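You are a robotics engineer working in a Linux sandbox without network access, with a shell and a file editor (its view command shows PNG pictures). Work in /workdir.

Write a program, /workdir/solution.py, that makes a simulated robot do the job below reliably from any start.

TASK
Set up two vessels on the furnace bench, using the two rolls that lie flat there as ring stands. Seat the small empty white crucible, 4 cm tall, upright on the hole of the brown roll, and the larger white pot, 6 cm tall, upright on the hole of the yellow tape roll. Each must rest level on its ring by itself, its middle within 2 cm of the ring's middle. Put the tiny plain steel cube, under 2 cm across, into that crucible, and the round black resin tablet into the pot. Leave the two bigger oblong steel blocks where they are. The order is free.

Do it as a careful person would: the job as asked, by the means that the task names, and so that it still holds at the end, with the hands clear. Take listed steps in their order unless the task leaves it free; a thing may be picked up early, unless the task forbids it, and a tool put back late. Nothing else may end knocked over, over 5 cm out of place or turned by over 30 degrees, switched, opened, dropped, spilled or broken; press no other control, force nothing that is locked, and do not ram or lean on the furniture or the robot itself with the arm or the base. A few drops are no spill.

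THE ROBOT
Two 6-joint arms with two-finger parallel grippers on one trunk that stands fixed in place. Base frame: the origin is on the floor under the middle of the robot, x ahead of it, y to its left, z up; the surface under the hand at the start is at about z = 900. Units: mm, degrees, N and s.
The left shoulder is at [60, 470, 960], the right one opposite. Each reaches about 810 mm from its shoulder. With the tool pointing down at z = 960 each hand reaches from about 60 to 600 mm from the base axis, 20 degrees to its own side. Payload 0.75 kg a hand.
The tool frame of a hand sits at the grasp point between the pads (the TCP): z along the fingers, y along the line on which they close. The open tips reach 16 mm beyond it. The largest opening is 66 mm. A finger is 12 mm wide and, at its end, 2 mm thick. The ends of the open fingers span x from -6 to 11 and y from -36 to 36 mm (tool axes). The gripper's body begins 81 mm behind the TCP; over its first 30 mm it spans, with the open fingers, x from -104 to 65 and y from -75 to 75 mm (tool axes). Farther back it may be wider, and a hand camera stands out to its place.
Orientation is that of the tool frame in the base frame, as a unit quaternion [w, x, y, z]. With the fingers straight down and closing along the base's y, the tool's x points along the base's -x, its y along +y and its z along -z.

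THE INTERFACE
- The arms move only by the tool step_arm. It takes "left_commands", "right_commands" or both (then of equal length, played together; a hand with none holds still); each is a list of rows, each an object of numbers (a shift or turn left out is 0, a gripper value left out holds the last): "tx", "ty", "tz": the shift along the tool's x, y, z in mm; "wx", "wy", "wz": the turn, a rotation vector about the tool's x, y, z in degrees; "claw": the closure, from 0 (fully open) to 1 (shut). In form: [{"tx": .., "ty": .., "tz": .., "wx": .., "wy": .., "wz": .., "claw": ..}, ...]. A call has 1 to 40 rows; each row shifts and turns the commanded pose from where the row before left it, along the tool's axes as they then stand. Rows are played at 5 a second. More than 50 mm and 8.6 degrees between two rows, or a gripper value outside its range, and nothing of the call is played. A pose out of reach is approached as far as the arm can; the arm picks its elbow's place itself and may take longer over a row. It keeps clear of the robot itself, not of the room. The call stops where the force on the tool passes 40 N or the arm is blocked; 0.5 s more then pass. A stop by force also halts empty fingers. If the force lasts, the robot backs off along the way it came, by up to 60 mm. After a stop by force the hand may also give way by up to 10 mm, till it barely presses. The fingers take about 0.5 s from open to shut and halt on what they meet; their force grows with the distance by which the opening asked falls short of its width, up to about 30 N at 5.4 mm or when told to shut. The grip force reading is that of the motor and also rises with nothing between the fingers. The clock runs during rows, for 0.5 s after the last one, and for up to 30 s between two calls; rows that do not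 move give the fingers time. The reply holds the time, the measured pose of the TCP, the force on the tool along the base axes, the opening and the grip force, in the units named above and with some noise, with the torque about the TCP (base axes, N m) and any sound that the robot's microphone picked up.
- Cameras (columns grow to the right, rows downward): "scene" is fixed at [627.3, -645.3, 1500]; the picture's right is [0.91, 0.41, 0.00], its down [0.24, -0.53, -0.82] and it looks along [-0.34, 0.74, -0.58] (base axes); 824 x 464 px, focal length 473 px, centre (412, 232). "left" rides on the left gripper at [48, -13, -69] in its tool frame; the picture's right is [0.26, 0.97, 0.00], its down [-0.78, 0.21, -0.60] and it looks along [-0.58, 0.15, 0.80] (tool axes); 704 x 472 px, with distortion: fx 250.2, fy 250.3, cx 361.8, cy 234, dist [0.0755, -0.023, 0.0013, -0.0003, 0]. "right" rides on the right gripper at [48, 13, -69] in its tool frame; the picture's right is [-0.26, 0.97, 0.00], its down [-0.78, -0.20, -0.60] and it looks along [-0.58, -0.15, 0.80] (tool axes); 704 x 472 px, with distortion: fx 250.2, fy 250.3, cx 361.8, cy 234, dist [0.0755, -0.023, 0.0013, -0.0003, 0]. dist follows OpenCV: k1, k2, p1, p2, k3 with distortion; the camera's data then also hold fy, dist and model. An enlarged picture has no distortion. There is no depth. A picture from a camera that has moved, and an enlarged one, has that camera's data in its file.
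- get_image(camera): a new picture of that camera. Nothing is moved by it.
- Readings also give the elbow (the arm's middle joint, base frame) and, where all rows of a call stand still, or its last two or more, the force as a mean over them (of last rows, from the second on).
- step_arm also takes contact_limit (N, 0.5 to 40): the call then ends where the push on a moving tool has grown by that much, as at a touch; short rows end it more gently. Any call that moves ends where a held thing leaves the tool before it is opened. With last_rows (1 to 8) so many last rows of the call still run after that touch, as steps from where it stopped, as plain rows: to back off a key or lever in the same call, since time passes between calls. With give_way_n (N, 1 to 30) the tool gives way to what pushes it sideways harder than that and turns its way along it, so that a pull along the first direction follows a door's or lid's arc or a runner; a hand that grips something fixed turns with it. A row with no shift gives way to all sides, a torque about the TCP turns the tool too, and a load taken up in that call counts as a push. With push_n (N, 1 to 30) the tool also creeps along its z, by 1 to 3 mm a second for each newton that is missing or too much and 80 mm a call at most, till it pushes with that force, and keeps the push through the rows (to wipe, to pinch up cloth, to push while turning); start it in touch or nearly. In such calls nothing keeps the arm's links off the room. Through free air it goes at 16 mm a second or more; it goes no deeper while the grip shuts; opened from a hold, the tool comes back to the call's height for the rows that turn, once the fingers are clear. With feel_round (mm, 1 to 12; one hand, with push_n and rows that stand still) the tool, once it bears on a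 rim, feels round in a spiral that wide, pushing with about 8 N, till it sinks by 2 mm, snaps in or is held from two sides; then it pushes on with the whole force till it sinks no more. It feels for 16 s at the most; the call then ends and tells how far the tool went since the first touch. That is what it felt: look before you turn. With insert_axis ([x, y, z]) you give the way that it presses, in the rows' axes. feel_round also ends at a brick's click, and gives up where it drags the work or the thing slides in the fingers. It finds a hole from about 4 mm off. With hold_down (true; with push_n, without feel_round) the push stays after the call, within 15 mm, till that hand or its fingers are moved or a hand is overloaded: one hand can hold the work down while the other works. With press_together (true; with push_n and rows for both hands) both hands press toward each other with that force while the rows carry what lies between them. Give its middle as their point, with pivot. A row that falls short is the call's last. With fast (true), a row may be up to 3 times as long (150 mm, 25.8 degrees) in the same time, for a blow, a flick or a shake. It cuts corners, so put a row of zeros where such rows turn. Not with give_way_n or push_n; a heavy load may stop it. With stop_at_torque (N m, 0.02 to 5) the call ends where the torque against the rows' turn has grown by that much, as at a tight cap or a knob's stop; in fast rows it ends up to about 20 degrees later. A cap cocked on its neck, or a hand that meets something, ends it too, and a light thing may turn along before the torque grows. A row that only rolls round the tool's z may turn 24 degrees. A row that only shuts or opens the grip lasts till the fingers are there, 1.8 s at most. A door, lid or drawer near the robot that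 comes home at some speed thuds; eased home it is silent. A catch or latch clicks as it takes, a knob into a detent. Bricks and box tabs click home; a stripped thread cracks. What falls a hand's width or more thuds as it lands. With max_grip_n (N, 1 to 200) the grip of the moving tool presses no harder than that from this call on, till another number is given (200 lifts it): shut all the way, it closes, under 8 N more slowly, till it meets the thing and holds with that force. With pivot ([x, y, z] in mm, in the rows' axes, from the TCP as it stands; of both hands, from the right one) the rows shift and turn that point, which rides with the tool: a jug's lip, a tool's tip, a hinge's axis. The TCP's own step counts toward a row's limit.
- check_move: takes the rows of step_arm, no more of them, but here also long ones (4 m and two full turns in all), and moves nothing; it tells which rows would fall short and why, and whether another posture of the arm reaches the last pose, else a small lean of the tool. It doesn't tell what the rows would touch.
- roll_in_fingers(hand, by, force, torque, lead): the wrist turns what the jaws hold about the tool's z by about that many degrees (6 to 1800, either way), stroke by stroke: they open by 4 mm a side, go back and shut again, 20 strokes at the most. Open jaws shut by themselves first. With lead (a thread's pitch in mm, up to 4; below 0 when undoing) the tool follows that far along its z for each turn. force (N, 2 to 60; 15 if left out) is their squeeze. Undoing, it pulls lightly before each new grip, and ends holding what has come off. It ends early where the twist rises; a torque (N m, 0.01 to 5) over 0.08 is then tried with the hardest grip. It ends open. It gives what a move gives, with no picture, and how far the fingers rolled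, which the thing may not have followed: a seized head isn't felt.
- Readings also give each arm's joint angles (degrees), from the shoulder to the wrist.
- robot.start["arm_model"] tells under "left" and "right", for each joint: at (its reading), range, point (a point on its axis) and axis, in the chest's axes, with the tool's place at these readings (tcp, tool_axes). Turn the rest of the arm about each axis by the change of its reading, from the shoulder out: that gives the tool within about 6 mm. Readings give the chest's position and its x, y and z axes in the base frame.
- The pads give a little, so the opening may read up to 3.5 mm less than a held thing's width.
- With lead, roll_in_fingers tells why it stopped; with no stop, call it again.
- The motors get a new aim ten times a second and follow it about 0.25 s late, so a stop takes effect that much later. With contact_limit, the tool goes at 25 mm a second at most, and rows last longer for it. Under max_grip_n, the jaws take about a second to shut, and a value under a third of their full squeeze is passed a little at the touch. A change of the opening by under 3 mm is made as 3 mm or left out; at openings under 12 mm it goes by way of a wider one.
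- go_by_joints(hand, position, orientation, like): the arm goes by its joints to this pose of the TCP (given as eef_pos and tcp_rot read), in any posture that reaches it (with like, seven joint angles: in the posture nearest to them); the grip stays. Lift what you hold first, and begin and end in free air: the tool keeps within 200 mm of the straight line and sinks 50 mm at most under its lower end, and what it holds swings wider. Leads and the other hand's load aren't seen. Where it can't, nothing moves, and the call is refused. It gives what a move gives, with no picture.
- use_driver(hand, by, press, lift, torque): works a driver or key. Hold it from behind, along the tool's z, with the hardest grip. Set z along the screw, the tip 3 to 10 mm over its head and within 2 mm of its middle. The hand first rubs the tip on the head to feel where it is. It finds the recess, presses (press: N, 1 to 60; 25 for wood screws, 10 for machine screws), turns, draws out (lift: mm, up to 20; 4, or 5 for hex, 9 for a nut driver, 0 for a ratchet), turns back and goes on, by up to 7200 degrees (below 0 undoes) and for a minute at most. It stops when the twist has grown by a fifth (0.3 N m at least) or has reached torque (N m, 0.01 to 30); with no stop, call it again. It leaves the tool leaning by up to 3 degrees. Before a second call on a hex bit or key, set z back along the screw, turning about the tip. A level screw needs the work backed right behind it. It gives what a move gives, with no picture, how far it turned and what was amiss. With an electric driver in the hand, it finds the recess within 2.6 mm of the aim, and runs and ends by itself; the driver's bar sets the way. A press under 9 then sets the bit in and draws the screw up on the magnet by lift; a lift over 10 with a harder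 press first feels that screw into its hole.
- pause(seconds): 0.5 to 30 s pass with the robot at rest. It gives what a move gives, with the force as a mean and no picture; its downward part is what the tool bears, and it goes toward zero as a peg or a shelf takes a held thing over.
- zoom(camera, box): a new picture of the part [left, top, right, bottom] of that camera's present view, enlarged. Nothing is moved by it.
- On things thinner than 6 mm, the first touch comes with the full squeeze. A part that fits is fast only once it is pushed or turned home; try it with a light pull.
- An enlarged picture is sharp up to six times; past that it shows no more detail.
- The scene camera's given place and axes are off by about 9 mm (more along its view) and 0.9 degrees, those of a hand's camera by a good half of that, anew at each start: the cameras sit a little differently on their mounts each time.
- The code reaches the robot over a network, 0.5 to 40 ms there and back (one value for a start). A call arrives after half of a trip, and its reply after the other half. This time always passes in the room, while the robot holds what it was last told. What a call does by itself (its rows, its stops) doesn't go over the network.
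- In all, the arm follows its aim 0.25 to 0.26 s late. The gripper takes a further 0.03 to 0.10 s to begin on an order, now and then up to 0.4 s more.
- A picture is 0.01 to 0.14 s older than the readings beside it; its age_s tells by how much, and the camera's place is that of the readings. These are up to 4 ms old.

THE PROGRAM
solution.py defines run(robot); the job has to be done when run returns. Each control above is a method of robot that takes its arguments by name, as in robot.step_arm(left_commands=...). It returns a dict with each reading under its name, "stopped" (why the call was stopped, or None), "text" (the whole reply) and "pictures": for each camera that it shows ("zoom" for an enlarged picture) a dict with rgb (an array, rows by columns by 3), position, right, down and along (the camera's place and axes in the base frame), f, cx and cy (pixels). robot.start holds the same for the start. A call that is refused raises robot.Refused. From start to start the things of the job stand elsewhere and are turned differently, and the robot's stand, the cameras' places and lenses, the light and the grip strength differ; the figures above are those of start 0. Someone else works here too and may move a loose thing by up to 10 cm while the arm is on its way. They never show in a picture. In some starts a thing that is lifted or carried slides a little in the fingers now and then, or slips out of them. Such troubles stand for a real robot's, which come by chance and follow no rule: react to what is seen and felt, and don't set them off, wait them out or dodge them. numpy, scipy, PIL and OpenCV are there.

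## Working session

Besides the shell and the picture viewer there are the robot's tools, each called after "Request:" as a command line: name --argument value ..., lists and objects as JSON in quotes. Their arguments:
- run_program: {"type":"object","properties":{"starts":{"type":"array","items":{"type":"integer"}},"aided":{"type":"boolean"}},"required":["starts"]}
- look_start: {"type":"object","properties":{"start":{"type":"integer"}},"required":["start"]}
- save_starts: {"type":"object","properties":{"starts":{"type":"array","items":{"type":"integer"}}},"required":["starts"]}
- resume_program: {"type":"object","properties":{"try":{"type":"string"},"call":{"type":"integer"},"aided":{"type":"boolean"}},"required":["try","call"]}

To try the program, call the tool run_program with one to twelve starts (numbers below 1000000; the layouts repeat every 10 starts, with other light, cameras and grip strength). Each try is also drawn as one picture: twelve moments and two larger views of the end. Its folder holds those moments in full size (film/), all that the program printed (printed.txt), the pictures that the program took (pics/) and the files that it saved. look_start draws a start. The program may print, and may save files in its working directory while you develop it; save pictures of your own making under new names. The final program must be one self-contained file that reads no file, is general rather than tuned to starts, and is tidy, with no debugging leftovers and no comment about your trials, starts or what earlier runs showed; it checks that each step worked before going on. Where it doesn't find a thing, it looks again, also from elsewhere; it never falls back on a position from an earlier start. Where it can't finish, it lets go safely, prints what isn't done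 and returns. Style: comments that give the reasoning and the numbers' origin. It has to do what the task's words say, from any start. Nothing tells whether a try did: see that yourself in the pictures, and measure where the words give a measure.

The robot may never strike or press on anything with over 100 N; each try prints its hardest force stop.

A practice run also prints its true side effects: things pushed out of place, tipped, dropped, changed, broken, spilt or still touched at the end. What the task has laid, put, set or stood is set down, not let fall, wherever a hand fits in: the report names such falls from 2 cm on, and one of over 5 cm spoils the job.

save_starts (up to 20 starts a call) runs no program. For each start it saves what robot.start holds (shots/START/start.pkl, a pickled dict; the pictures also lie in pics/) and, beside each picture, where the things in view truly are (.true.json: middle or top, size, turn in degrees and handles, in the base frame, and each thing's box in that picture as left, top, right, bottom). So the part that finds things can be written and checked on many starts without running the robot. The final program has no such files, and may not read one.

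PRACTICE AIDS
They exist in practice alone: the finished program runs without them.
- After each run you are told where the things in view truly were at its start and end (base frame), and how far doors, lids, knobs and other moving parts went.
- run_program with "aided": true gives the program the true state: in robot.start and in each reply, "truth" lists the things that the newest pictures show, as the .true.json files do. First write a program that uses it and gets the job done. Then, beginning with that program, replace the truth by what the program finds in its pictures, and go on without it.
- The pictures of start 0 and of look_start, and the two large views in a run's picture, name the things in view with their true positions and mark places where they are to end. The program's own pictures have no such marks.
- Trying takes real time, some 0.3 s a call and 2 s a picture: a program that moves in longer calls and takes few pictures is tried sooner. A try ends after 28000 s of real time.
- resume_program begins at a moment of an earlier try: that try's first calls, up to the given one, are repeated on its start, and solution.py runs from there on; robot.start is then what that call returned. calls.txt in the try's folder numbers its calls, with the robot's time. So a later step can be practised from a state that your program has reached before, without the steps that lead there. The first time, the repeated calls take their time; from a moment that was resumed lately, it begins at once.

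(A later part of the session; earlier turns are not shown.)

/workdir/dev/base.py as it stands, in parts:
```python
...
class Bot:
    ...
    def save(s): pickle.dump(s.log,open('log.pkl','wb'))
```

View /tmp/v108.png

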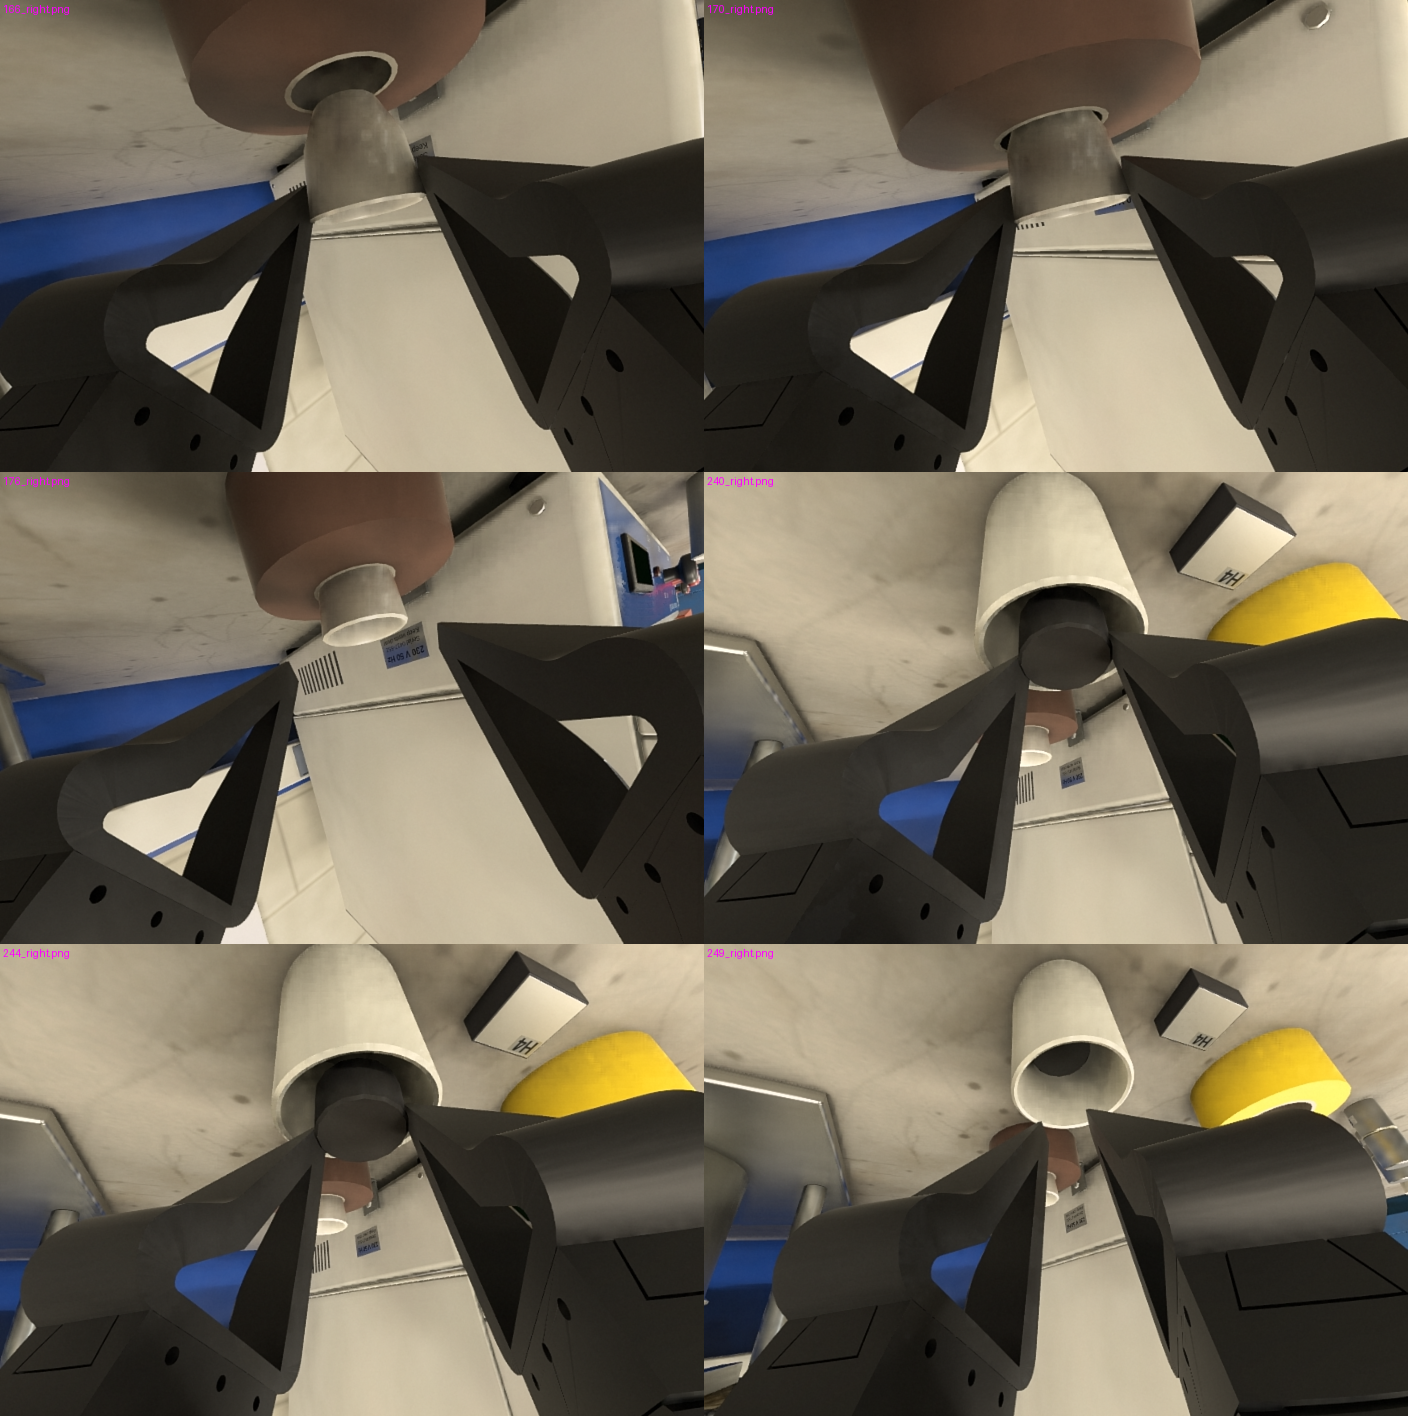

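View /tmp/ends.png

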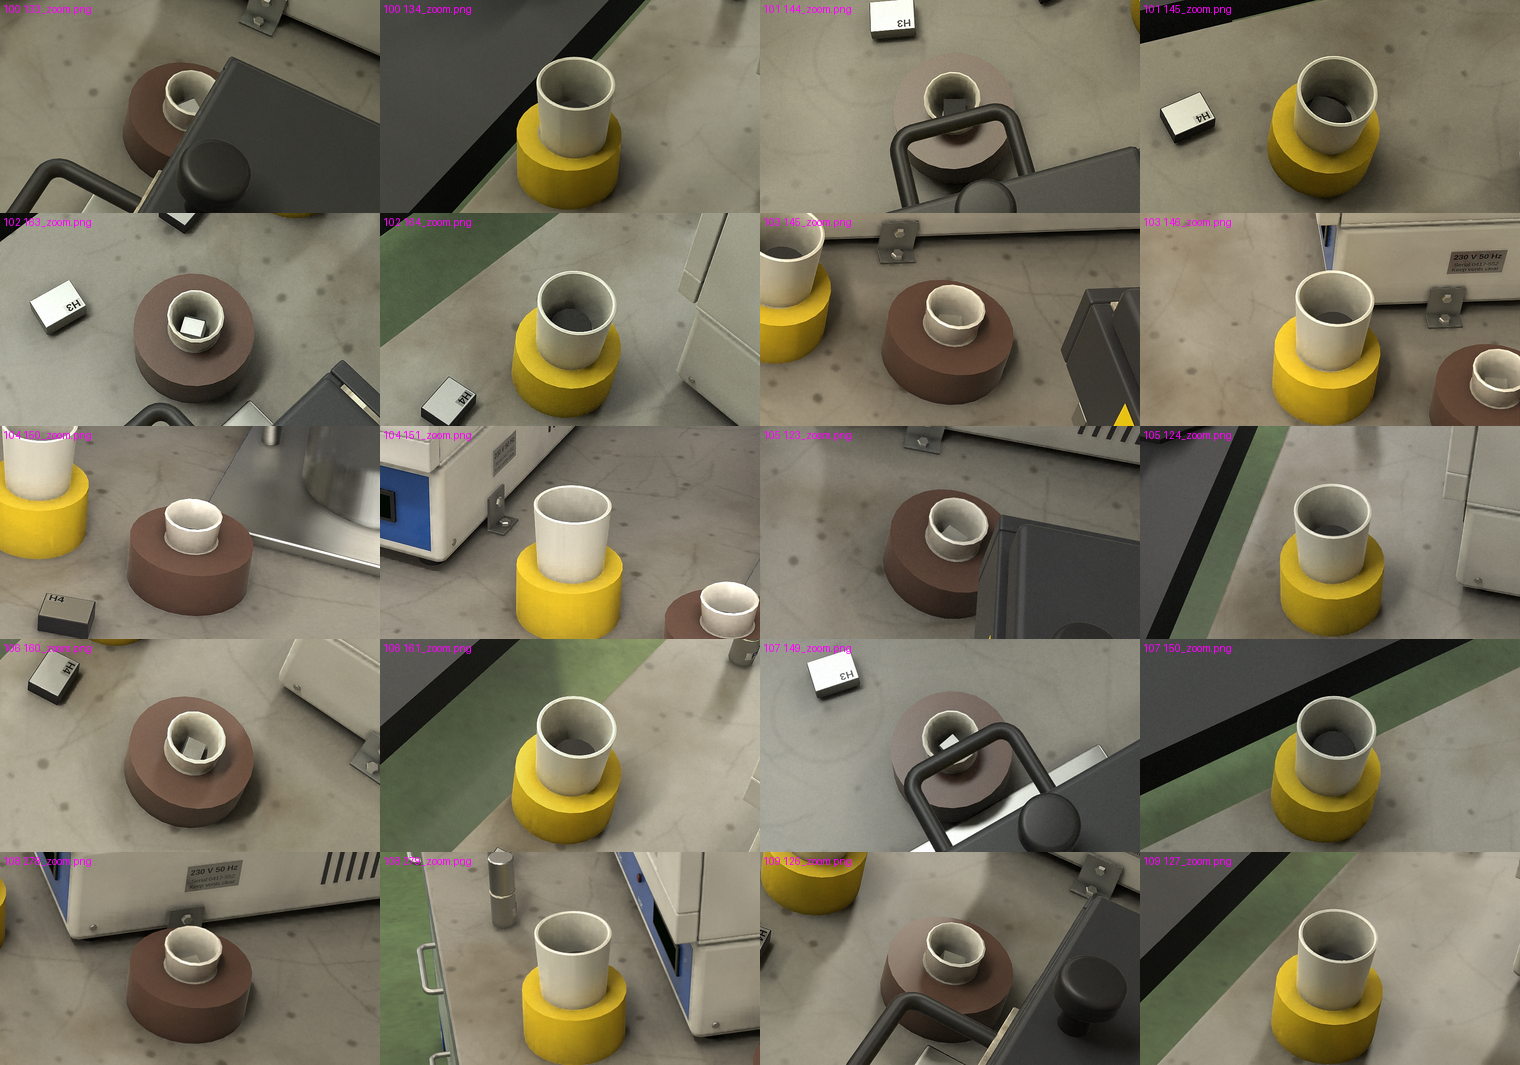

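```bash
cd /workdir && python3 - <<'E'
from PIL import Image
im=Image.open('runs/024_start108/pics/278_zoom.png').convert('RGB'); w,h=im.size
im.crop((int(w*.36),int(h*.28),int(w*.66),int(h*.72))).resize((900,int(900*h*.44/(w*.3))),Image.LANCZOS).save('/tmp/c108.png')
E
sed -n 520,1010p solution.py
```

```text
    def without(self, segments):
        """The same view, blind within three pixels of some line segments."""
        view = copy.copy(self)
        view.mask = np.ones(self.strength.shape, np.uint8)
        cv2.polylines(view.mask, np.int32(np.round(self.pixels(segments))), False, 0, 6)
        view.directions = self.directions * view.mask[..., None]
        return view

    def pixels(self, points):
        depth = np.maximum(points[..., 2], 1.0)
        x, y = (np.clip(points[..., k] / depth, -4, 4) for k in (0, 1))
        if self.distortion.any():
            k1, k2, p1, p2 = self.distortion[:4]
            r2 = np.minimum(x * x + y * y, 3.2)  # the polynomial only holds inside the picture
            gain = 1 + r2 * (k1 + k2 * r2) + 2 * (p1 * y + p2 * x)
            x, y = x * gain + p2 * r2, y * gain + p1 * r2
        return np.stack([x, y], -1) * self.focal + self.centre

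    def shows(self, points):
        pixels = self.pixels(points)
        shown = (points[..., 2] > 10) & ((pixels > 4) & (pixels < self.size - 5)).all(-1)
        if self.mask is not None:
            column, row = np.int32(np.round(pixels[shown])).T
            shown[shown] = self.mask[row, column]
        return shown

    def scale(self, points):
        """Pixels per mm."""
        return self.focal[0] / norm(points)

    @staticmethod
    def sample(image, pixels):
        flat = np.float32(pixels).reshape(-1, pixels.shape[-2], 2)
        return cv2.remap(image, flat, None, cv2.INTER_LINEAR).reshape(pixels.shape[:-1] + (-1,))

    def agreement(self, pixels, normals):
        """1 where a clear edge has the given normal, 0 on plain ground, -1 across an edge."""
        x, y = normals.T
        found = self.sample(self.directions, pixels)
        return found[..., 0] * (x * x - y * y) + found[..., 1] * (2 * x * y)

    def nearest_edges(self, pixels, normals, polarity, reach):
        """How far along each normal the best edge lies, and how strong it is."""
        k = np.arange(-reach, reach + 1)
        line = pixels[:, None] + np.arange(-reach - 2, reach + 3)[:, None] * normals[:, None]
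        along = (normals[:, ::-1] * [1, -1])[:, None]
        profile = sum(self.sample(self.image, line + j * along) for j in (-1, 0, 1)) / 3
        slope = (profile[:, 2:] - profile[:, :-2]) / 2
        strength = np.sqrt((slope ** 2).mean(2)) * (slope.mean(2) * polarity[:, None] >= 0)
        before, here, after = strength[:, :-2], strength[:, 1:-1], strength[:, 2:]
        peaks = here * ((here >= before) & (here > after))
        best = np.argmax(np.sqrt(peaks) * np.exp(-(k / (0.8 * reach)) ** 2), 1)
        a, b, c, peak = (v[np.arange(len(best)), best] for v in (before, here, after, peaks))
        return k[best] + np.clip((a - c) / np.minimum(2 * (a - 2 * b + c), -1e-9), -0.5, 0.5), peak


class Outline:
    """Samples, some pixels apart, of the edges that a body at `relative` shows to a view."""

    def __init__(self, view, body, relative, hidden=None, gap=3.0):
        self.body, self.support, self.least_support = body, 0.0, 0.0
        eye, parts = place(inv(relative)), []
        for solid in body.solids:
            index, polarity = solid.edges_from(eye)
            parts.append((solid.points[index], solid.steps[index], solid.outward[index], polarity))
        self.points, self.steps, outward, polarity = map(np.concatenate, zip(*parts))
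        seen = apply(relative, self.points)
        pixels, normals = self.project(view, relative)
        outside = view.pixels(apply(relative, self.points + 0.01 * outward)) - pixels
        polarity = polarity * np.sign((outside * normals).sum(1))
        length = norm(view.pixels(apply(relative, self.points + self.steps)) - pixels)
        spaced = np.diff(np.cumsum(np.minimum(length, 50)) // gap, prepend=0) > 0
        keep = spaced & view.shows(seen)
        if hidden and keep.any():
            keep[keep] = ~hidden(seen[keep], body)
        self.share = keep.sum() / max(spaced.sum(), 1)
        self.points, self.steps, self.polarity = self.points[keep], self.steps[keep], polarity[keep]
        self.scale = np.median(view.scale(seen[keep])) if keep.any() else 0.0

    def __len__(self):
        return len(self.points)

    def project(self, view, relative):
        pixels = view.pixels(apply(relative, self.points))
        along = view.pixels(apply(relative, self.points + 0.1 * self.steps)) - pixels
        return pixels, along[:, ::-1] * [1, -1] / (norm(along)[:, None] + 1e-9)

    def measure(self, view, relatives, reach):
        """Misfits, their change from the first pose to each of the others, and their weights.

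        Also notes the support: the share of the samples that lie on an edge of the picture, over
        all of them and in the direction where it is least.
        """
        pixels, normals = self.project(view, relatives[0])
        noise = np.hypot(0.4, self.body.tolerance * self.scale)
        reach = int(max(reach, 2.5 * noise))
        misfit, strength = view.nearest_edges(pixels, normals, self.polarity, reach)
        clear = view.agreement(pixels + misfit[:, None] * normals, normals) > 0.35
        clear &= strength > 0.7 * view.faint
        matched = clear & (np.abs(misfit) < 0.4 + 1.5 * noise)
        self.support = matched.mean()
        across = (normals @ circle(1, 0)[:16, :2].T) ** 4
        self.least_support = (matched @ across / (across.sum(0) + 1)).min()
        change = ((view.pixels(apply(relatives[1:], self.points)) - pixels) * normals).sum(-1)
        spread = max(noise, reach / 4)
        weight = clear * strength / (strength + view.faint) / (spread ** 2 + misfit ** 2)
        return misfit, change, weight * min(1, self.body.count / len(self))


# ---------------------------------------------------------------------------------------------
# What the robot believes, and how a picture changes that.
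# ---------------------------------------------------------------------------------------------

# Spreads of a pose: along x, y, z and about them.
ON_BENCH = np.array([5, 5, 0.3, 0.1, 0.1, 8])
PERCHED = np.array([5, 5, 3, 6, 6, 0])
IN_HAND = np.array([2, 1, 2, 2, 4, 4])
SCENE_CAMERA = np.array([10, 10, 10, 0.7, 0.7, 0.7])

# The gap that the fingers leave to other loose things; where no way has that, they may graze them.
WIDE_BERTH, GRAZING = 2.5, -1.5

# Every place on the bench before the furnace and the oven, in the furniture's frame.
GROUND = grid(2.5 * np.arange(180), 2.5 * np.arange(-180, 320), [0])

# About 0.8 of the outline of a thing in its place lies on edges, and 0.1 if it has gone. A chance
# fit has up to 0.3, and more if the outline has few samples or is the best of a whole search.
GONE = 0.25


def blurred(values, width):
    """Values for the places of GROUND, smoothed over some millimetres."""
    return cv2.GaussianBlur(np.float32(values).reshape(180, -1), (0, 0), width / 2.5).ravel()


def perched(solid, T):
    return apply(T, solid.rings)[..., 2].min() > BENCH_Z + 5


def confirmed(outline):
    return outline.support > 0.3 + 1.2 / np.sqrt(max(len(outline), 50))


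def recognised(outline):
    return (outline.share > min(0.35 + 10 / len(outline), 0.5) and outline.least_support > 0.3
            and outline.support > 0.36 + 1.6 / np.sqrt(len(outline)))


class World:
    """The filter: six numbers for the scene camera and for each body, and each arm's errors."""

    def __init__(self, start):
        self.arms = {name: Arm(name, start) for name in ("left", "right")}
        self.things = make_things()
        self.furniture, self.fittings = make_furniture()
        spreads = list(SCENE_CAMERA)
        for owner in (*self.arms.values(), self.furniture, *self.things.values()):
            spread = ARM_SPREAD if isinstance(owner, Arm) else np.zeros(6)
            owner.slot = slice(len(spreads), len(spreads) + len(spread))
            spreads += list(spread)
        self.state = np.zeros(len(spreads))
        self.covariance = np.diag(np.square(spreads))
        self.berth = WIDE_BERTH

    # Poses; given a stack of states, these give a stack of poses.

    def tool(self, arm, state=None):
        state = self.state if state is None else state
        return arm.true_pose(arm.joints, state[..., arm.slot])

    def pose(self, body, state=None):
        state = self.state if state is None else state
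        T = nudge(body.base, state[..., body.slot]) if body.slot else body.base
        return self.tool(body.holder, state) @ T if body.holder else T

    def camera(self, view, state=None):
        state = self.state if state is None else state
        if view.camera not in self.arms:
            return nudge(view.given, state[..., :6])
        arm = self.arms[view.camera]
        return self.tool(arm, state) @ nudge(arm.mount, state[..., arm.slot][..., MOUNT])

    def placed(self):
        return [thing for thing in self.things.values() if thing.base is not None]

    def at_hand(self, thing):
        """Whether fingers or their load can have touched it: these reach 60 mm from the TCP."""
        tools = np.array([place(self.tool(arm)) for arm in self.arms.values()])
        return thing.shape.distance(apply(inv(self.pose(thing)), tools)).min() < 60

    # Changes that do not come from a picture.

    def put(self, body, T, spread, holder=None):
        """Start a body's estimate afresh, at T in the base frame or in its holder's tool frame."""
        body.base, body.holder, body.doubted, body.searched = T, holder, False, 0
        self.state[body.slot] = 0
        self.covariance[body.slot] = self.covariance[:, body.slot] = 0
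        self.loosen(body.slot, spread)

    def loosen(self, slot, spread):
        self.covariance[slot, slot] += np.diag(np.square(spread))

    def arm_moved(self, arm, distance):
        """The play holds for some 150 mm, and what is in the fingers may have crept."""
        keep = np.exp(-distance / 150)
        play = slice(arm.slot.start + PLAY.start, arm.slot.start + PLAY.stop)
        self.state[play] *= keep
        self.covariance[play] *= keep
        self.covariance[:, play] *= keep
        self.loosen(play, ARM_SPREAD[PLAY] * np.sqrt(1.02 - keep ** 2))
        if arm.load:
            self.loosen(arm.load.slot, IN_HAND / 4)
            # Most easily, it swings about the line between the fingertips: by 2 degrees, say.
            axis = np.array([0.0, 2.0, 0.0])
            swing = np.r_[np.cross(np.radians(axis), place(arm.load.base) - TIP), axis]
            self.covariance[arm.load.slot, arm.load.slot] += np.outer(swing, swing)

    # Occlusion.

    def arm_solids(self, arm):
        """(solid, pose) for the fingers, and for the rest of the arm."""
        T = self.tool(arm)
        fingers = [(part, T @ frame) for frame in finger_frames(arm.opening)
                   for part in (FINGER_TIP, FINGER_ROOT)]
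        rest = [(part, T) for part in (HAND_CAMERA, *HAND_PARTS)]
        return fingers, rest + [(LINK, link) for link in arm.links(arm.joints)[:2]]

    def screen(self, view):
        """A test for points in the camera's frame: are they hidden, other than by a given body?"""
        blockers = [(thing.shape, self.pose(thing), thing, 1.0) for thing in self.placed()]
        if self.furniture.base is not None:
            T = self.pose(self.furniture)
            # Shrunk a little, the boxes hide neither their own edges nor what stands on them.
            blockers += [(box, T, None, -2.0) for box in self.furniture.solids + self.fittings]
        for arm in self.arms.values():
            fingers, rest = self.arm_solids(arm)
            if arm.name == view.camera:
                blockers += [(solid, T, FINGER_TIP, 1.0) for solid, T in fingers]
            else:
                blockers += [(*part, None, 4.0) for part in fingers + rest]
        camera = self.camera(view)
        blockers = [(solid, inv(T) @ camera, owner, grow) for solid, T, owner, grow in blockers]

        def hidden(points, body):
            result = np.zeros(len(points), bool)
            rays = points / norm(points)[:, None]
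            for solid, T, owner, grow in blockers:
                if owner and body and owner in (body, body.solids[0]):
                    continue
                middle = (solid.middle - place(T)) @ T[:3, :3]
                near = middle @ middle - (rays @ middle) ** 2 < (solid.radius + 5) ** 2
                if near.any():
                    result[near] |= solid.hides(place(T), apply(T, points[near]), grow)
            return result
        return hidden

    # Fitting.

    def outlines(self, view, bodies, state):
        hidden, camera = self.screen(view), inv(self.camera(view, state))
        found = [Outline(view, body, camera @ self.pose(body, state), hidden) for body in bodies]
        return [outline for outline in found if len(outline) >= 8]

    def relatives(self, view, outlines, states):
        cameras = inv(self.camera(view, states))
        return [cameras @ self.pose(outline.body, states) for outline in outlines]

    def fit(self, view, outlines, state, covariance, reaches=(6, 4, 3, 2, 2)):
        """Iterated Kalman update from `state` on; edges are sought ever nearer to the outlines."""
        free = np.flatnonzero(np.diag(covariance) > 0)
        prior, step = covariance[np.ix_(free, free)], 0.01
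        probes = np.vstack([np.zeros(len(state)), step * np.eye(len(state))[free]])
        state, covariance = state.copy(), covariance.copy()
        for reach in reaches:
            information, pull = np.zeros_like(prior), np.zeros(len(free))
            for outline, T in zip(outlines, self.relatives(view, outlines, state + probes)):
                used = np.flatnonzero(np.abs(T[1:] - T[0]).max((1, 2)) > 1e-7)
                misfit, change, weight = outline.measure(view, T[np.r_[0, used + 1]], reach)
                information[np.ix_(used, used)] += (change * weight) @ change.T / step ** 2
                pull[used] += change @ (weight * misfit) / step
            posterior = np.linalg.solve(np.eye(len(free)) + prior @ information, prior)
            pull += information @ (state - self.state)[free]
            state[free] = self.state[free] + posterior @ pull
        covariance[np.ix_(free, free)] = (posterior + posterior.T) / 2
        return state, covariance

    def align(self, view, outlines):
        """A start for the fit: try a grid along the three ways the outlines are least sure in."""
        values, vectors = np.linalg.eigh(self.covariance)
        ways = (vectors * np.sqrt(np.maximum(values, 0))).T
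        outlines = [copy.copy(outline) for outline in outlines]
        for outline in outlines:
            every = 1 + len(outline) * len(outlines) // 300
            outline.points, outline.steps = outline.points[::every], outline.steps[::every]

        def pixels(states):
            return np.concatenate([view.pixels(apply(T, outline.points)) for outline, T in
                                   zip(outlines, self.relatives(view, outlines, states))], -2)

        normals = np.concatenate([outline.project(view, T)[1] for outline, T in
                                  zip(outlines, self.relatives(view, outlines, self.state))])
        flow = ((pixels(self.state + ways / 100) - pixels(self.state)) * normals).sum(-1) * 100
        mix, spreads = np.linalg.svd(flow / np.sqrt(len(normals)), full_matrices=False)[:2]
        # Out to three standard deviations, in steps of about one and a half pixels.
        counts = np.minimum(np.round(2 * spreads[:3]), [16, 14, 7]).astype(int)
        trials = grid(*(np.arange(-n, n + 1) * 3 / max(n, 1) for n in counts))
        states = self.state + trials @ mix[:, :3].T @ ways
        scores = view.agreement(pixels(states), normals).mean(-1) - 0.004 * norm(trials) ** 2
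        return states[scores.argmax()], spreads[0]

    def update(self, view, bodies):
        """Fit the bodies together and keep the result; those that the picture denies are left out.

        Returns the outlines of the bodies that are in view.
        """
        outlines = self.outlines(view, bodies, self.state)
        trusted = outlines
        while trusted:
            state, spread = self.align(view, trusted)
            if spread > 3:
                state = self.fit(view, trusted, state, self.covariance, (10, 8, 6))[0]
                if trusted is not outlines:
                    bodies = [outline.body for outline in trusted]
                fresh = self.outlines(view, bodies, state) or trusted
                outlines = [outline for outline in outlines if outline not in trusted] + fresh
                trusted = fresh
            state, covariance = self.fit(view, trusted, state, self.covariance)
            denied = [outline.support for outline in trusted if not confirmed(outline)]
            if not denied:
                self.state, self.covariance = state, covariance
                break
            trusted = [outline for outline in trusted
                       if confirmed(outline) or outline.support > min(denied) + 0.1]
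        return outlines

    def fingers(self, view):
        arm = self.arms.get(view.camera)
        return [Body("finger", [FINGER_TIP], base=frame, holder=arm)
                for frame in finger_frames(arm.opening)] if arm else []

    def absorb(self, view):
        """Learn from a picture. Returns the things that it shows where they were believed to be."""
        self.update(view, self.fingers(view))
        bodies = [body for body in (self.furniture, *self.things.values()) if body.base is not None]
        shown = []
        for outline in self.update(view, bodies):
            thing, gone = outline.body, outline.support < GONE
            size = outline.scale * thing.shape.radius  # in pixels; small outlines are less telling
            in_sight = outline.share > 0.4
            if confirmed(outline) and (in_sight or not thing.doubted):
                shown.append(thing)
                thing.doubted = False
            elif thing is not self.furniture and in_sight and size > (12 if gone else 22):
                thing.doubted, thing.last_seen = True, place(self.pose(thing))
                # What is at hand may only have been nudged, and so remains an obstacle.
                if gone and size > 22 and not self.at_hand(thing):
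                    thing.base = None
        return shown

    # Searching.

    def ground(self, thing, clearance, perches=False):
        """The places on the bench, and which of them are so far from all else that stands there.

        With `perches`, places on a flat top that a thing could fall onto count as well.
        """
        room = self.pose(self.furniture)
        spots = apply(room, GROUND) * [1, 1, 0] + BENCH_Z * UP
        plate, *tall = self.furniture.solids[1:] + self.fittings
        others = [(other.shape, self.pose(other), other.name) for other in self.placed()
                  if other is not thing and not other.holder and not other.doubted]
        # What is perched may stand on the very thing that is sought.
        others = [other for other in others if not perched(*other[:2])]
        others = [(plate, room, "plate"), *others] + [(box, room, "") for box in tall]
        # The label on a block looks too much like the cube to search for that there.
        tops = ("plate", "roll") + ("block",) * isinstance(thing.shape, Round)
        free, probes = np.ones(len(spots), bool), spots + 10 * UP
        for solid, T, name in others:
            near = np.flatnonzero(norm(spots - apply(T, solid.middle[None])) < solid.radius + 100)
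            gap = solid.distance(apply(inv(T), probes[near]))
            on_top = (gap < -1) & (perches and name.endswith(tops))
            free[near] &= on_top | (gap > clearance)
            sunk = SINKS.get((thing.name, name), 0) * (norm((spots[near] - place(T))[:, :2]) < 10)
            spots[near, 2] += on_top * (solid.heights[-1] - sunk)
        return spots, free

    def likeliest(self, thing):
        """The best place to search next, and its odds: 1 where it was never searched.

        A thing is likely to be near where it was last seen, or else among the other things.
        """
        spots, free = self.ground(thing, 0.5 * thing.shape.radius, thing.handled)
        hints = [place(self.pose(other)) for other in self.placed() if not other.holder]
        hints = [thing.last_seen] if thing.last_seen is not None else hints or [spots.mean(0)]
        distance = np.min([norm((spots - hint)[:, :2]) for hint in hints], 0)
        odds = free * 0.4 ** thing.searched / (1 + (distance / 100) ** 4)
        k = np.argmax(odds * blurred(odds, 25))
        thing.searched = thing.searched + (norm(spots - spots[k]) < 30)  # even if it stays hidden
        return spots[k], odds[k]

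    def candidates(self, view, body, spots, rests, hidden=None):
        """The poses on the given spots at which the body's edges agree best with the picture."""
        camera = inv(self.camera(view))
        scores = np.zeros((len(spots), len(rests)))
        # Within 80 mm the same edges face the camera.
        cells = (spots[:, :2] // 80) @ [1000, 1]
        for cell in np.unique(cells):
            chosen = cells == cell
            middle = spots[chosen].mean(0)
            offsets = np.float32((spots[chosen] - middle) @ camera[:3, :3].T)[:, None]
            for k, rest in enumerate(rests):
                T = camera @ shift(middle) @ rest
                gap = max(3, body.shape.radius * view.scale(place(T)) / (25 if hidden else 4))
                outline = Outline(view, body, T, hidden, gap)
                if len(outline):
                    pixels = view.pixels(np.float32(apply(T, outline.points)) + offsets)
                    scores[chosen, k] = view.agreement(pixels, outline.project(view, T)[1]).mean(1)
        best, poses = scores.max(1, initial=0), []
        while len(poses) < 5 and best.max(initial=0) > 0.15:
            k = best.argmax()
            poses.append(shift(spots[k]) @ rests[scores[k].argmax()])
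            best[norm(spots - spots[k]) < 12] = 0
        return poses

    def lodged(self, view, thing):
        """Candidates for a thing that has fallen askew into a hole that it fits."""
        poses = []
        for roll in self.placed():
            sunk = SINKS.get((thing.name, roll.name))
            for angle in (15, 30, 45) if sunk else ():
                height = roll.height + angle / 9  # leaning, it rides up on the hole's edge
                spots = apply(self.pose(roll), grid([-5, 0, 5], [-5, 0, 5], [height]))
                rests = turned(about("y", angle) @ shift(-sunk * UP), 20, 360)
                poses += self.candidates(view, thing, spots, rests)[:1]
        return poses

    def try_pose(self, view, body, solids, T, spread):
        """Fit a body alone, starting at T, without keeping anything: its outline and its pose."""
        trial = copy.copy(self)
        trial.state, trial.covariance = self.state.copy(), np.zeros_like(self.covariance)
        before = vars(body).copy()
        body.solids = solids
        trial.put(body, T, spread)
        outlines = trial.outlines(view, [body], trial.state)
        if outlines:
            state = trial.fit(view, outlines, trial.state, trial.covariance, (4, 3, 2, 2))[0]
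            T = trial.pose(body, state)
        vars(body).update(before)
        return (outlines[0] if outlines else None), T

    def shade(self, view, points, body):
        """The median colour, as a logarithm, at those of some points that are in sight."""
        points = apply(inv(self.camera(view)), points)
        points = points[view.shows(points) & ~self.screen(view)(points, body)]
        if not len(points):
            return np.full(3, np.nan)
        return np.median(view.sample(view.image, view.pixels(points)), 0)

    def colour(self, view, thing, T):
        """The colour of a thing's top, or of its rim, against the bench around it."""
        inset = 0.95 if thing.shape.wall else 0.8
        top = apply(T, thing.shape.rings[-1] * [inset, inset, 1])
        bench = np.concatenate([circle(thing.shape.radius + gap, BENCH_Z) for gap in (20, 45)])
        bench += place(T) * [1, 1, 0]
        return self.shade(view, top, thing) - self.shade(view, bench, None)

    def unexplained(self, view, thing):
        """The view without the edges of all else that is known: chance fits are made of those."""
        bodies = [self.furniture, *self.fingers(view), *self.placed()]
        bodies = [body for body in bodies if body is not thing and not body.doubted]
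        outlines = self.outlines(view, bodies, self.state)
        segments = [apply(T, outline.points[:, None] + [[-0.5], [0.5]] * outline.steps[:, None])
                    for outline, T in zip(outlines, self.relatives(view, outlines, self.state))]
        return view.without(np.concatenate(segments)) if segments else view

    def find(self, view, thing, near=None, within=130):
        """Search the bench, or a part of it, for a thing. True if it was found."""
        spots, free = self.ground(thing, 0.5 * thing.shape.radius, thing.handled)
        if near is not None:
            free &= norm((spots - near)[:, :2]) < within
        middles = apply(inv(self.camera(view)), spots + 0.6 * thing.height * UP)
        # Under 8 pixels in radius, any speck would fit.
        size = view.scale(middles) * thing.shape.radius
        seen = free & view.shows(middles) & (size > 8)
        seen[seen] = ~self.screen(view)(middles[seen], thing)
        if not seen.any():
            return False
        thing.searched = thing.searched + seen * np.minimum(size / 20, 1)
        # Places just out of sight compete too, or a thing there would be fitted beside itself.
        usable = free & (blurred(seen, 8) > 0.02)
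```

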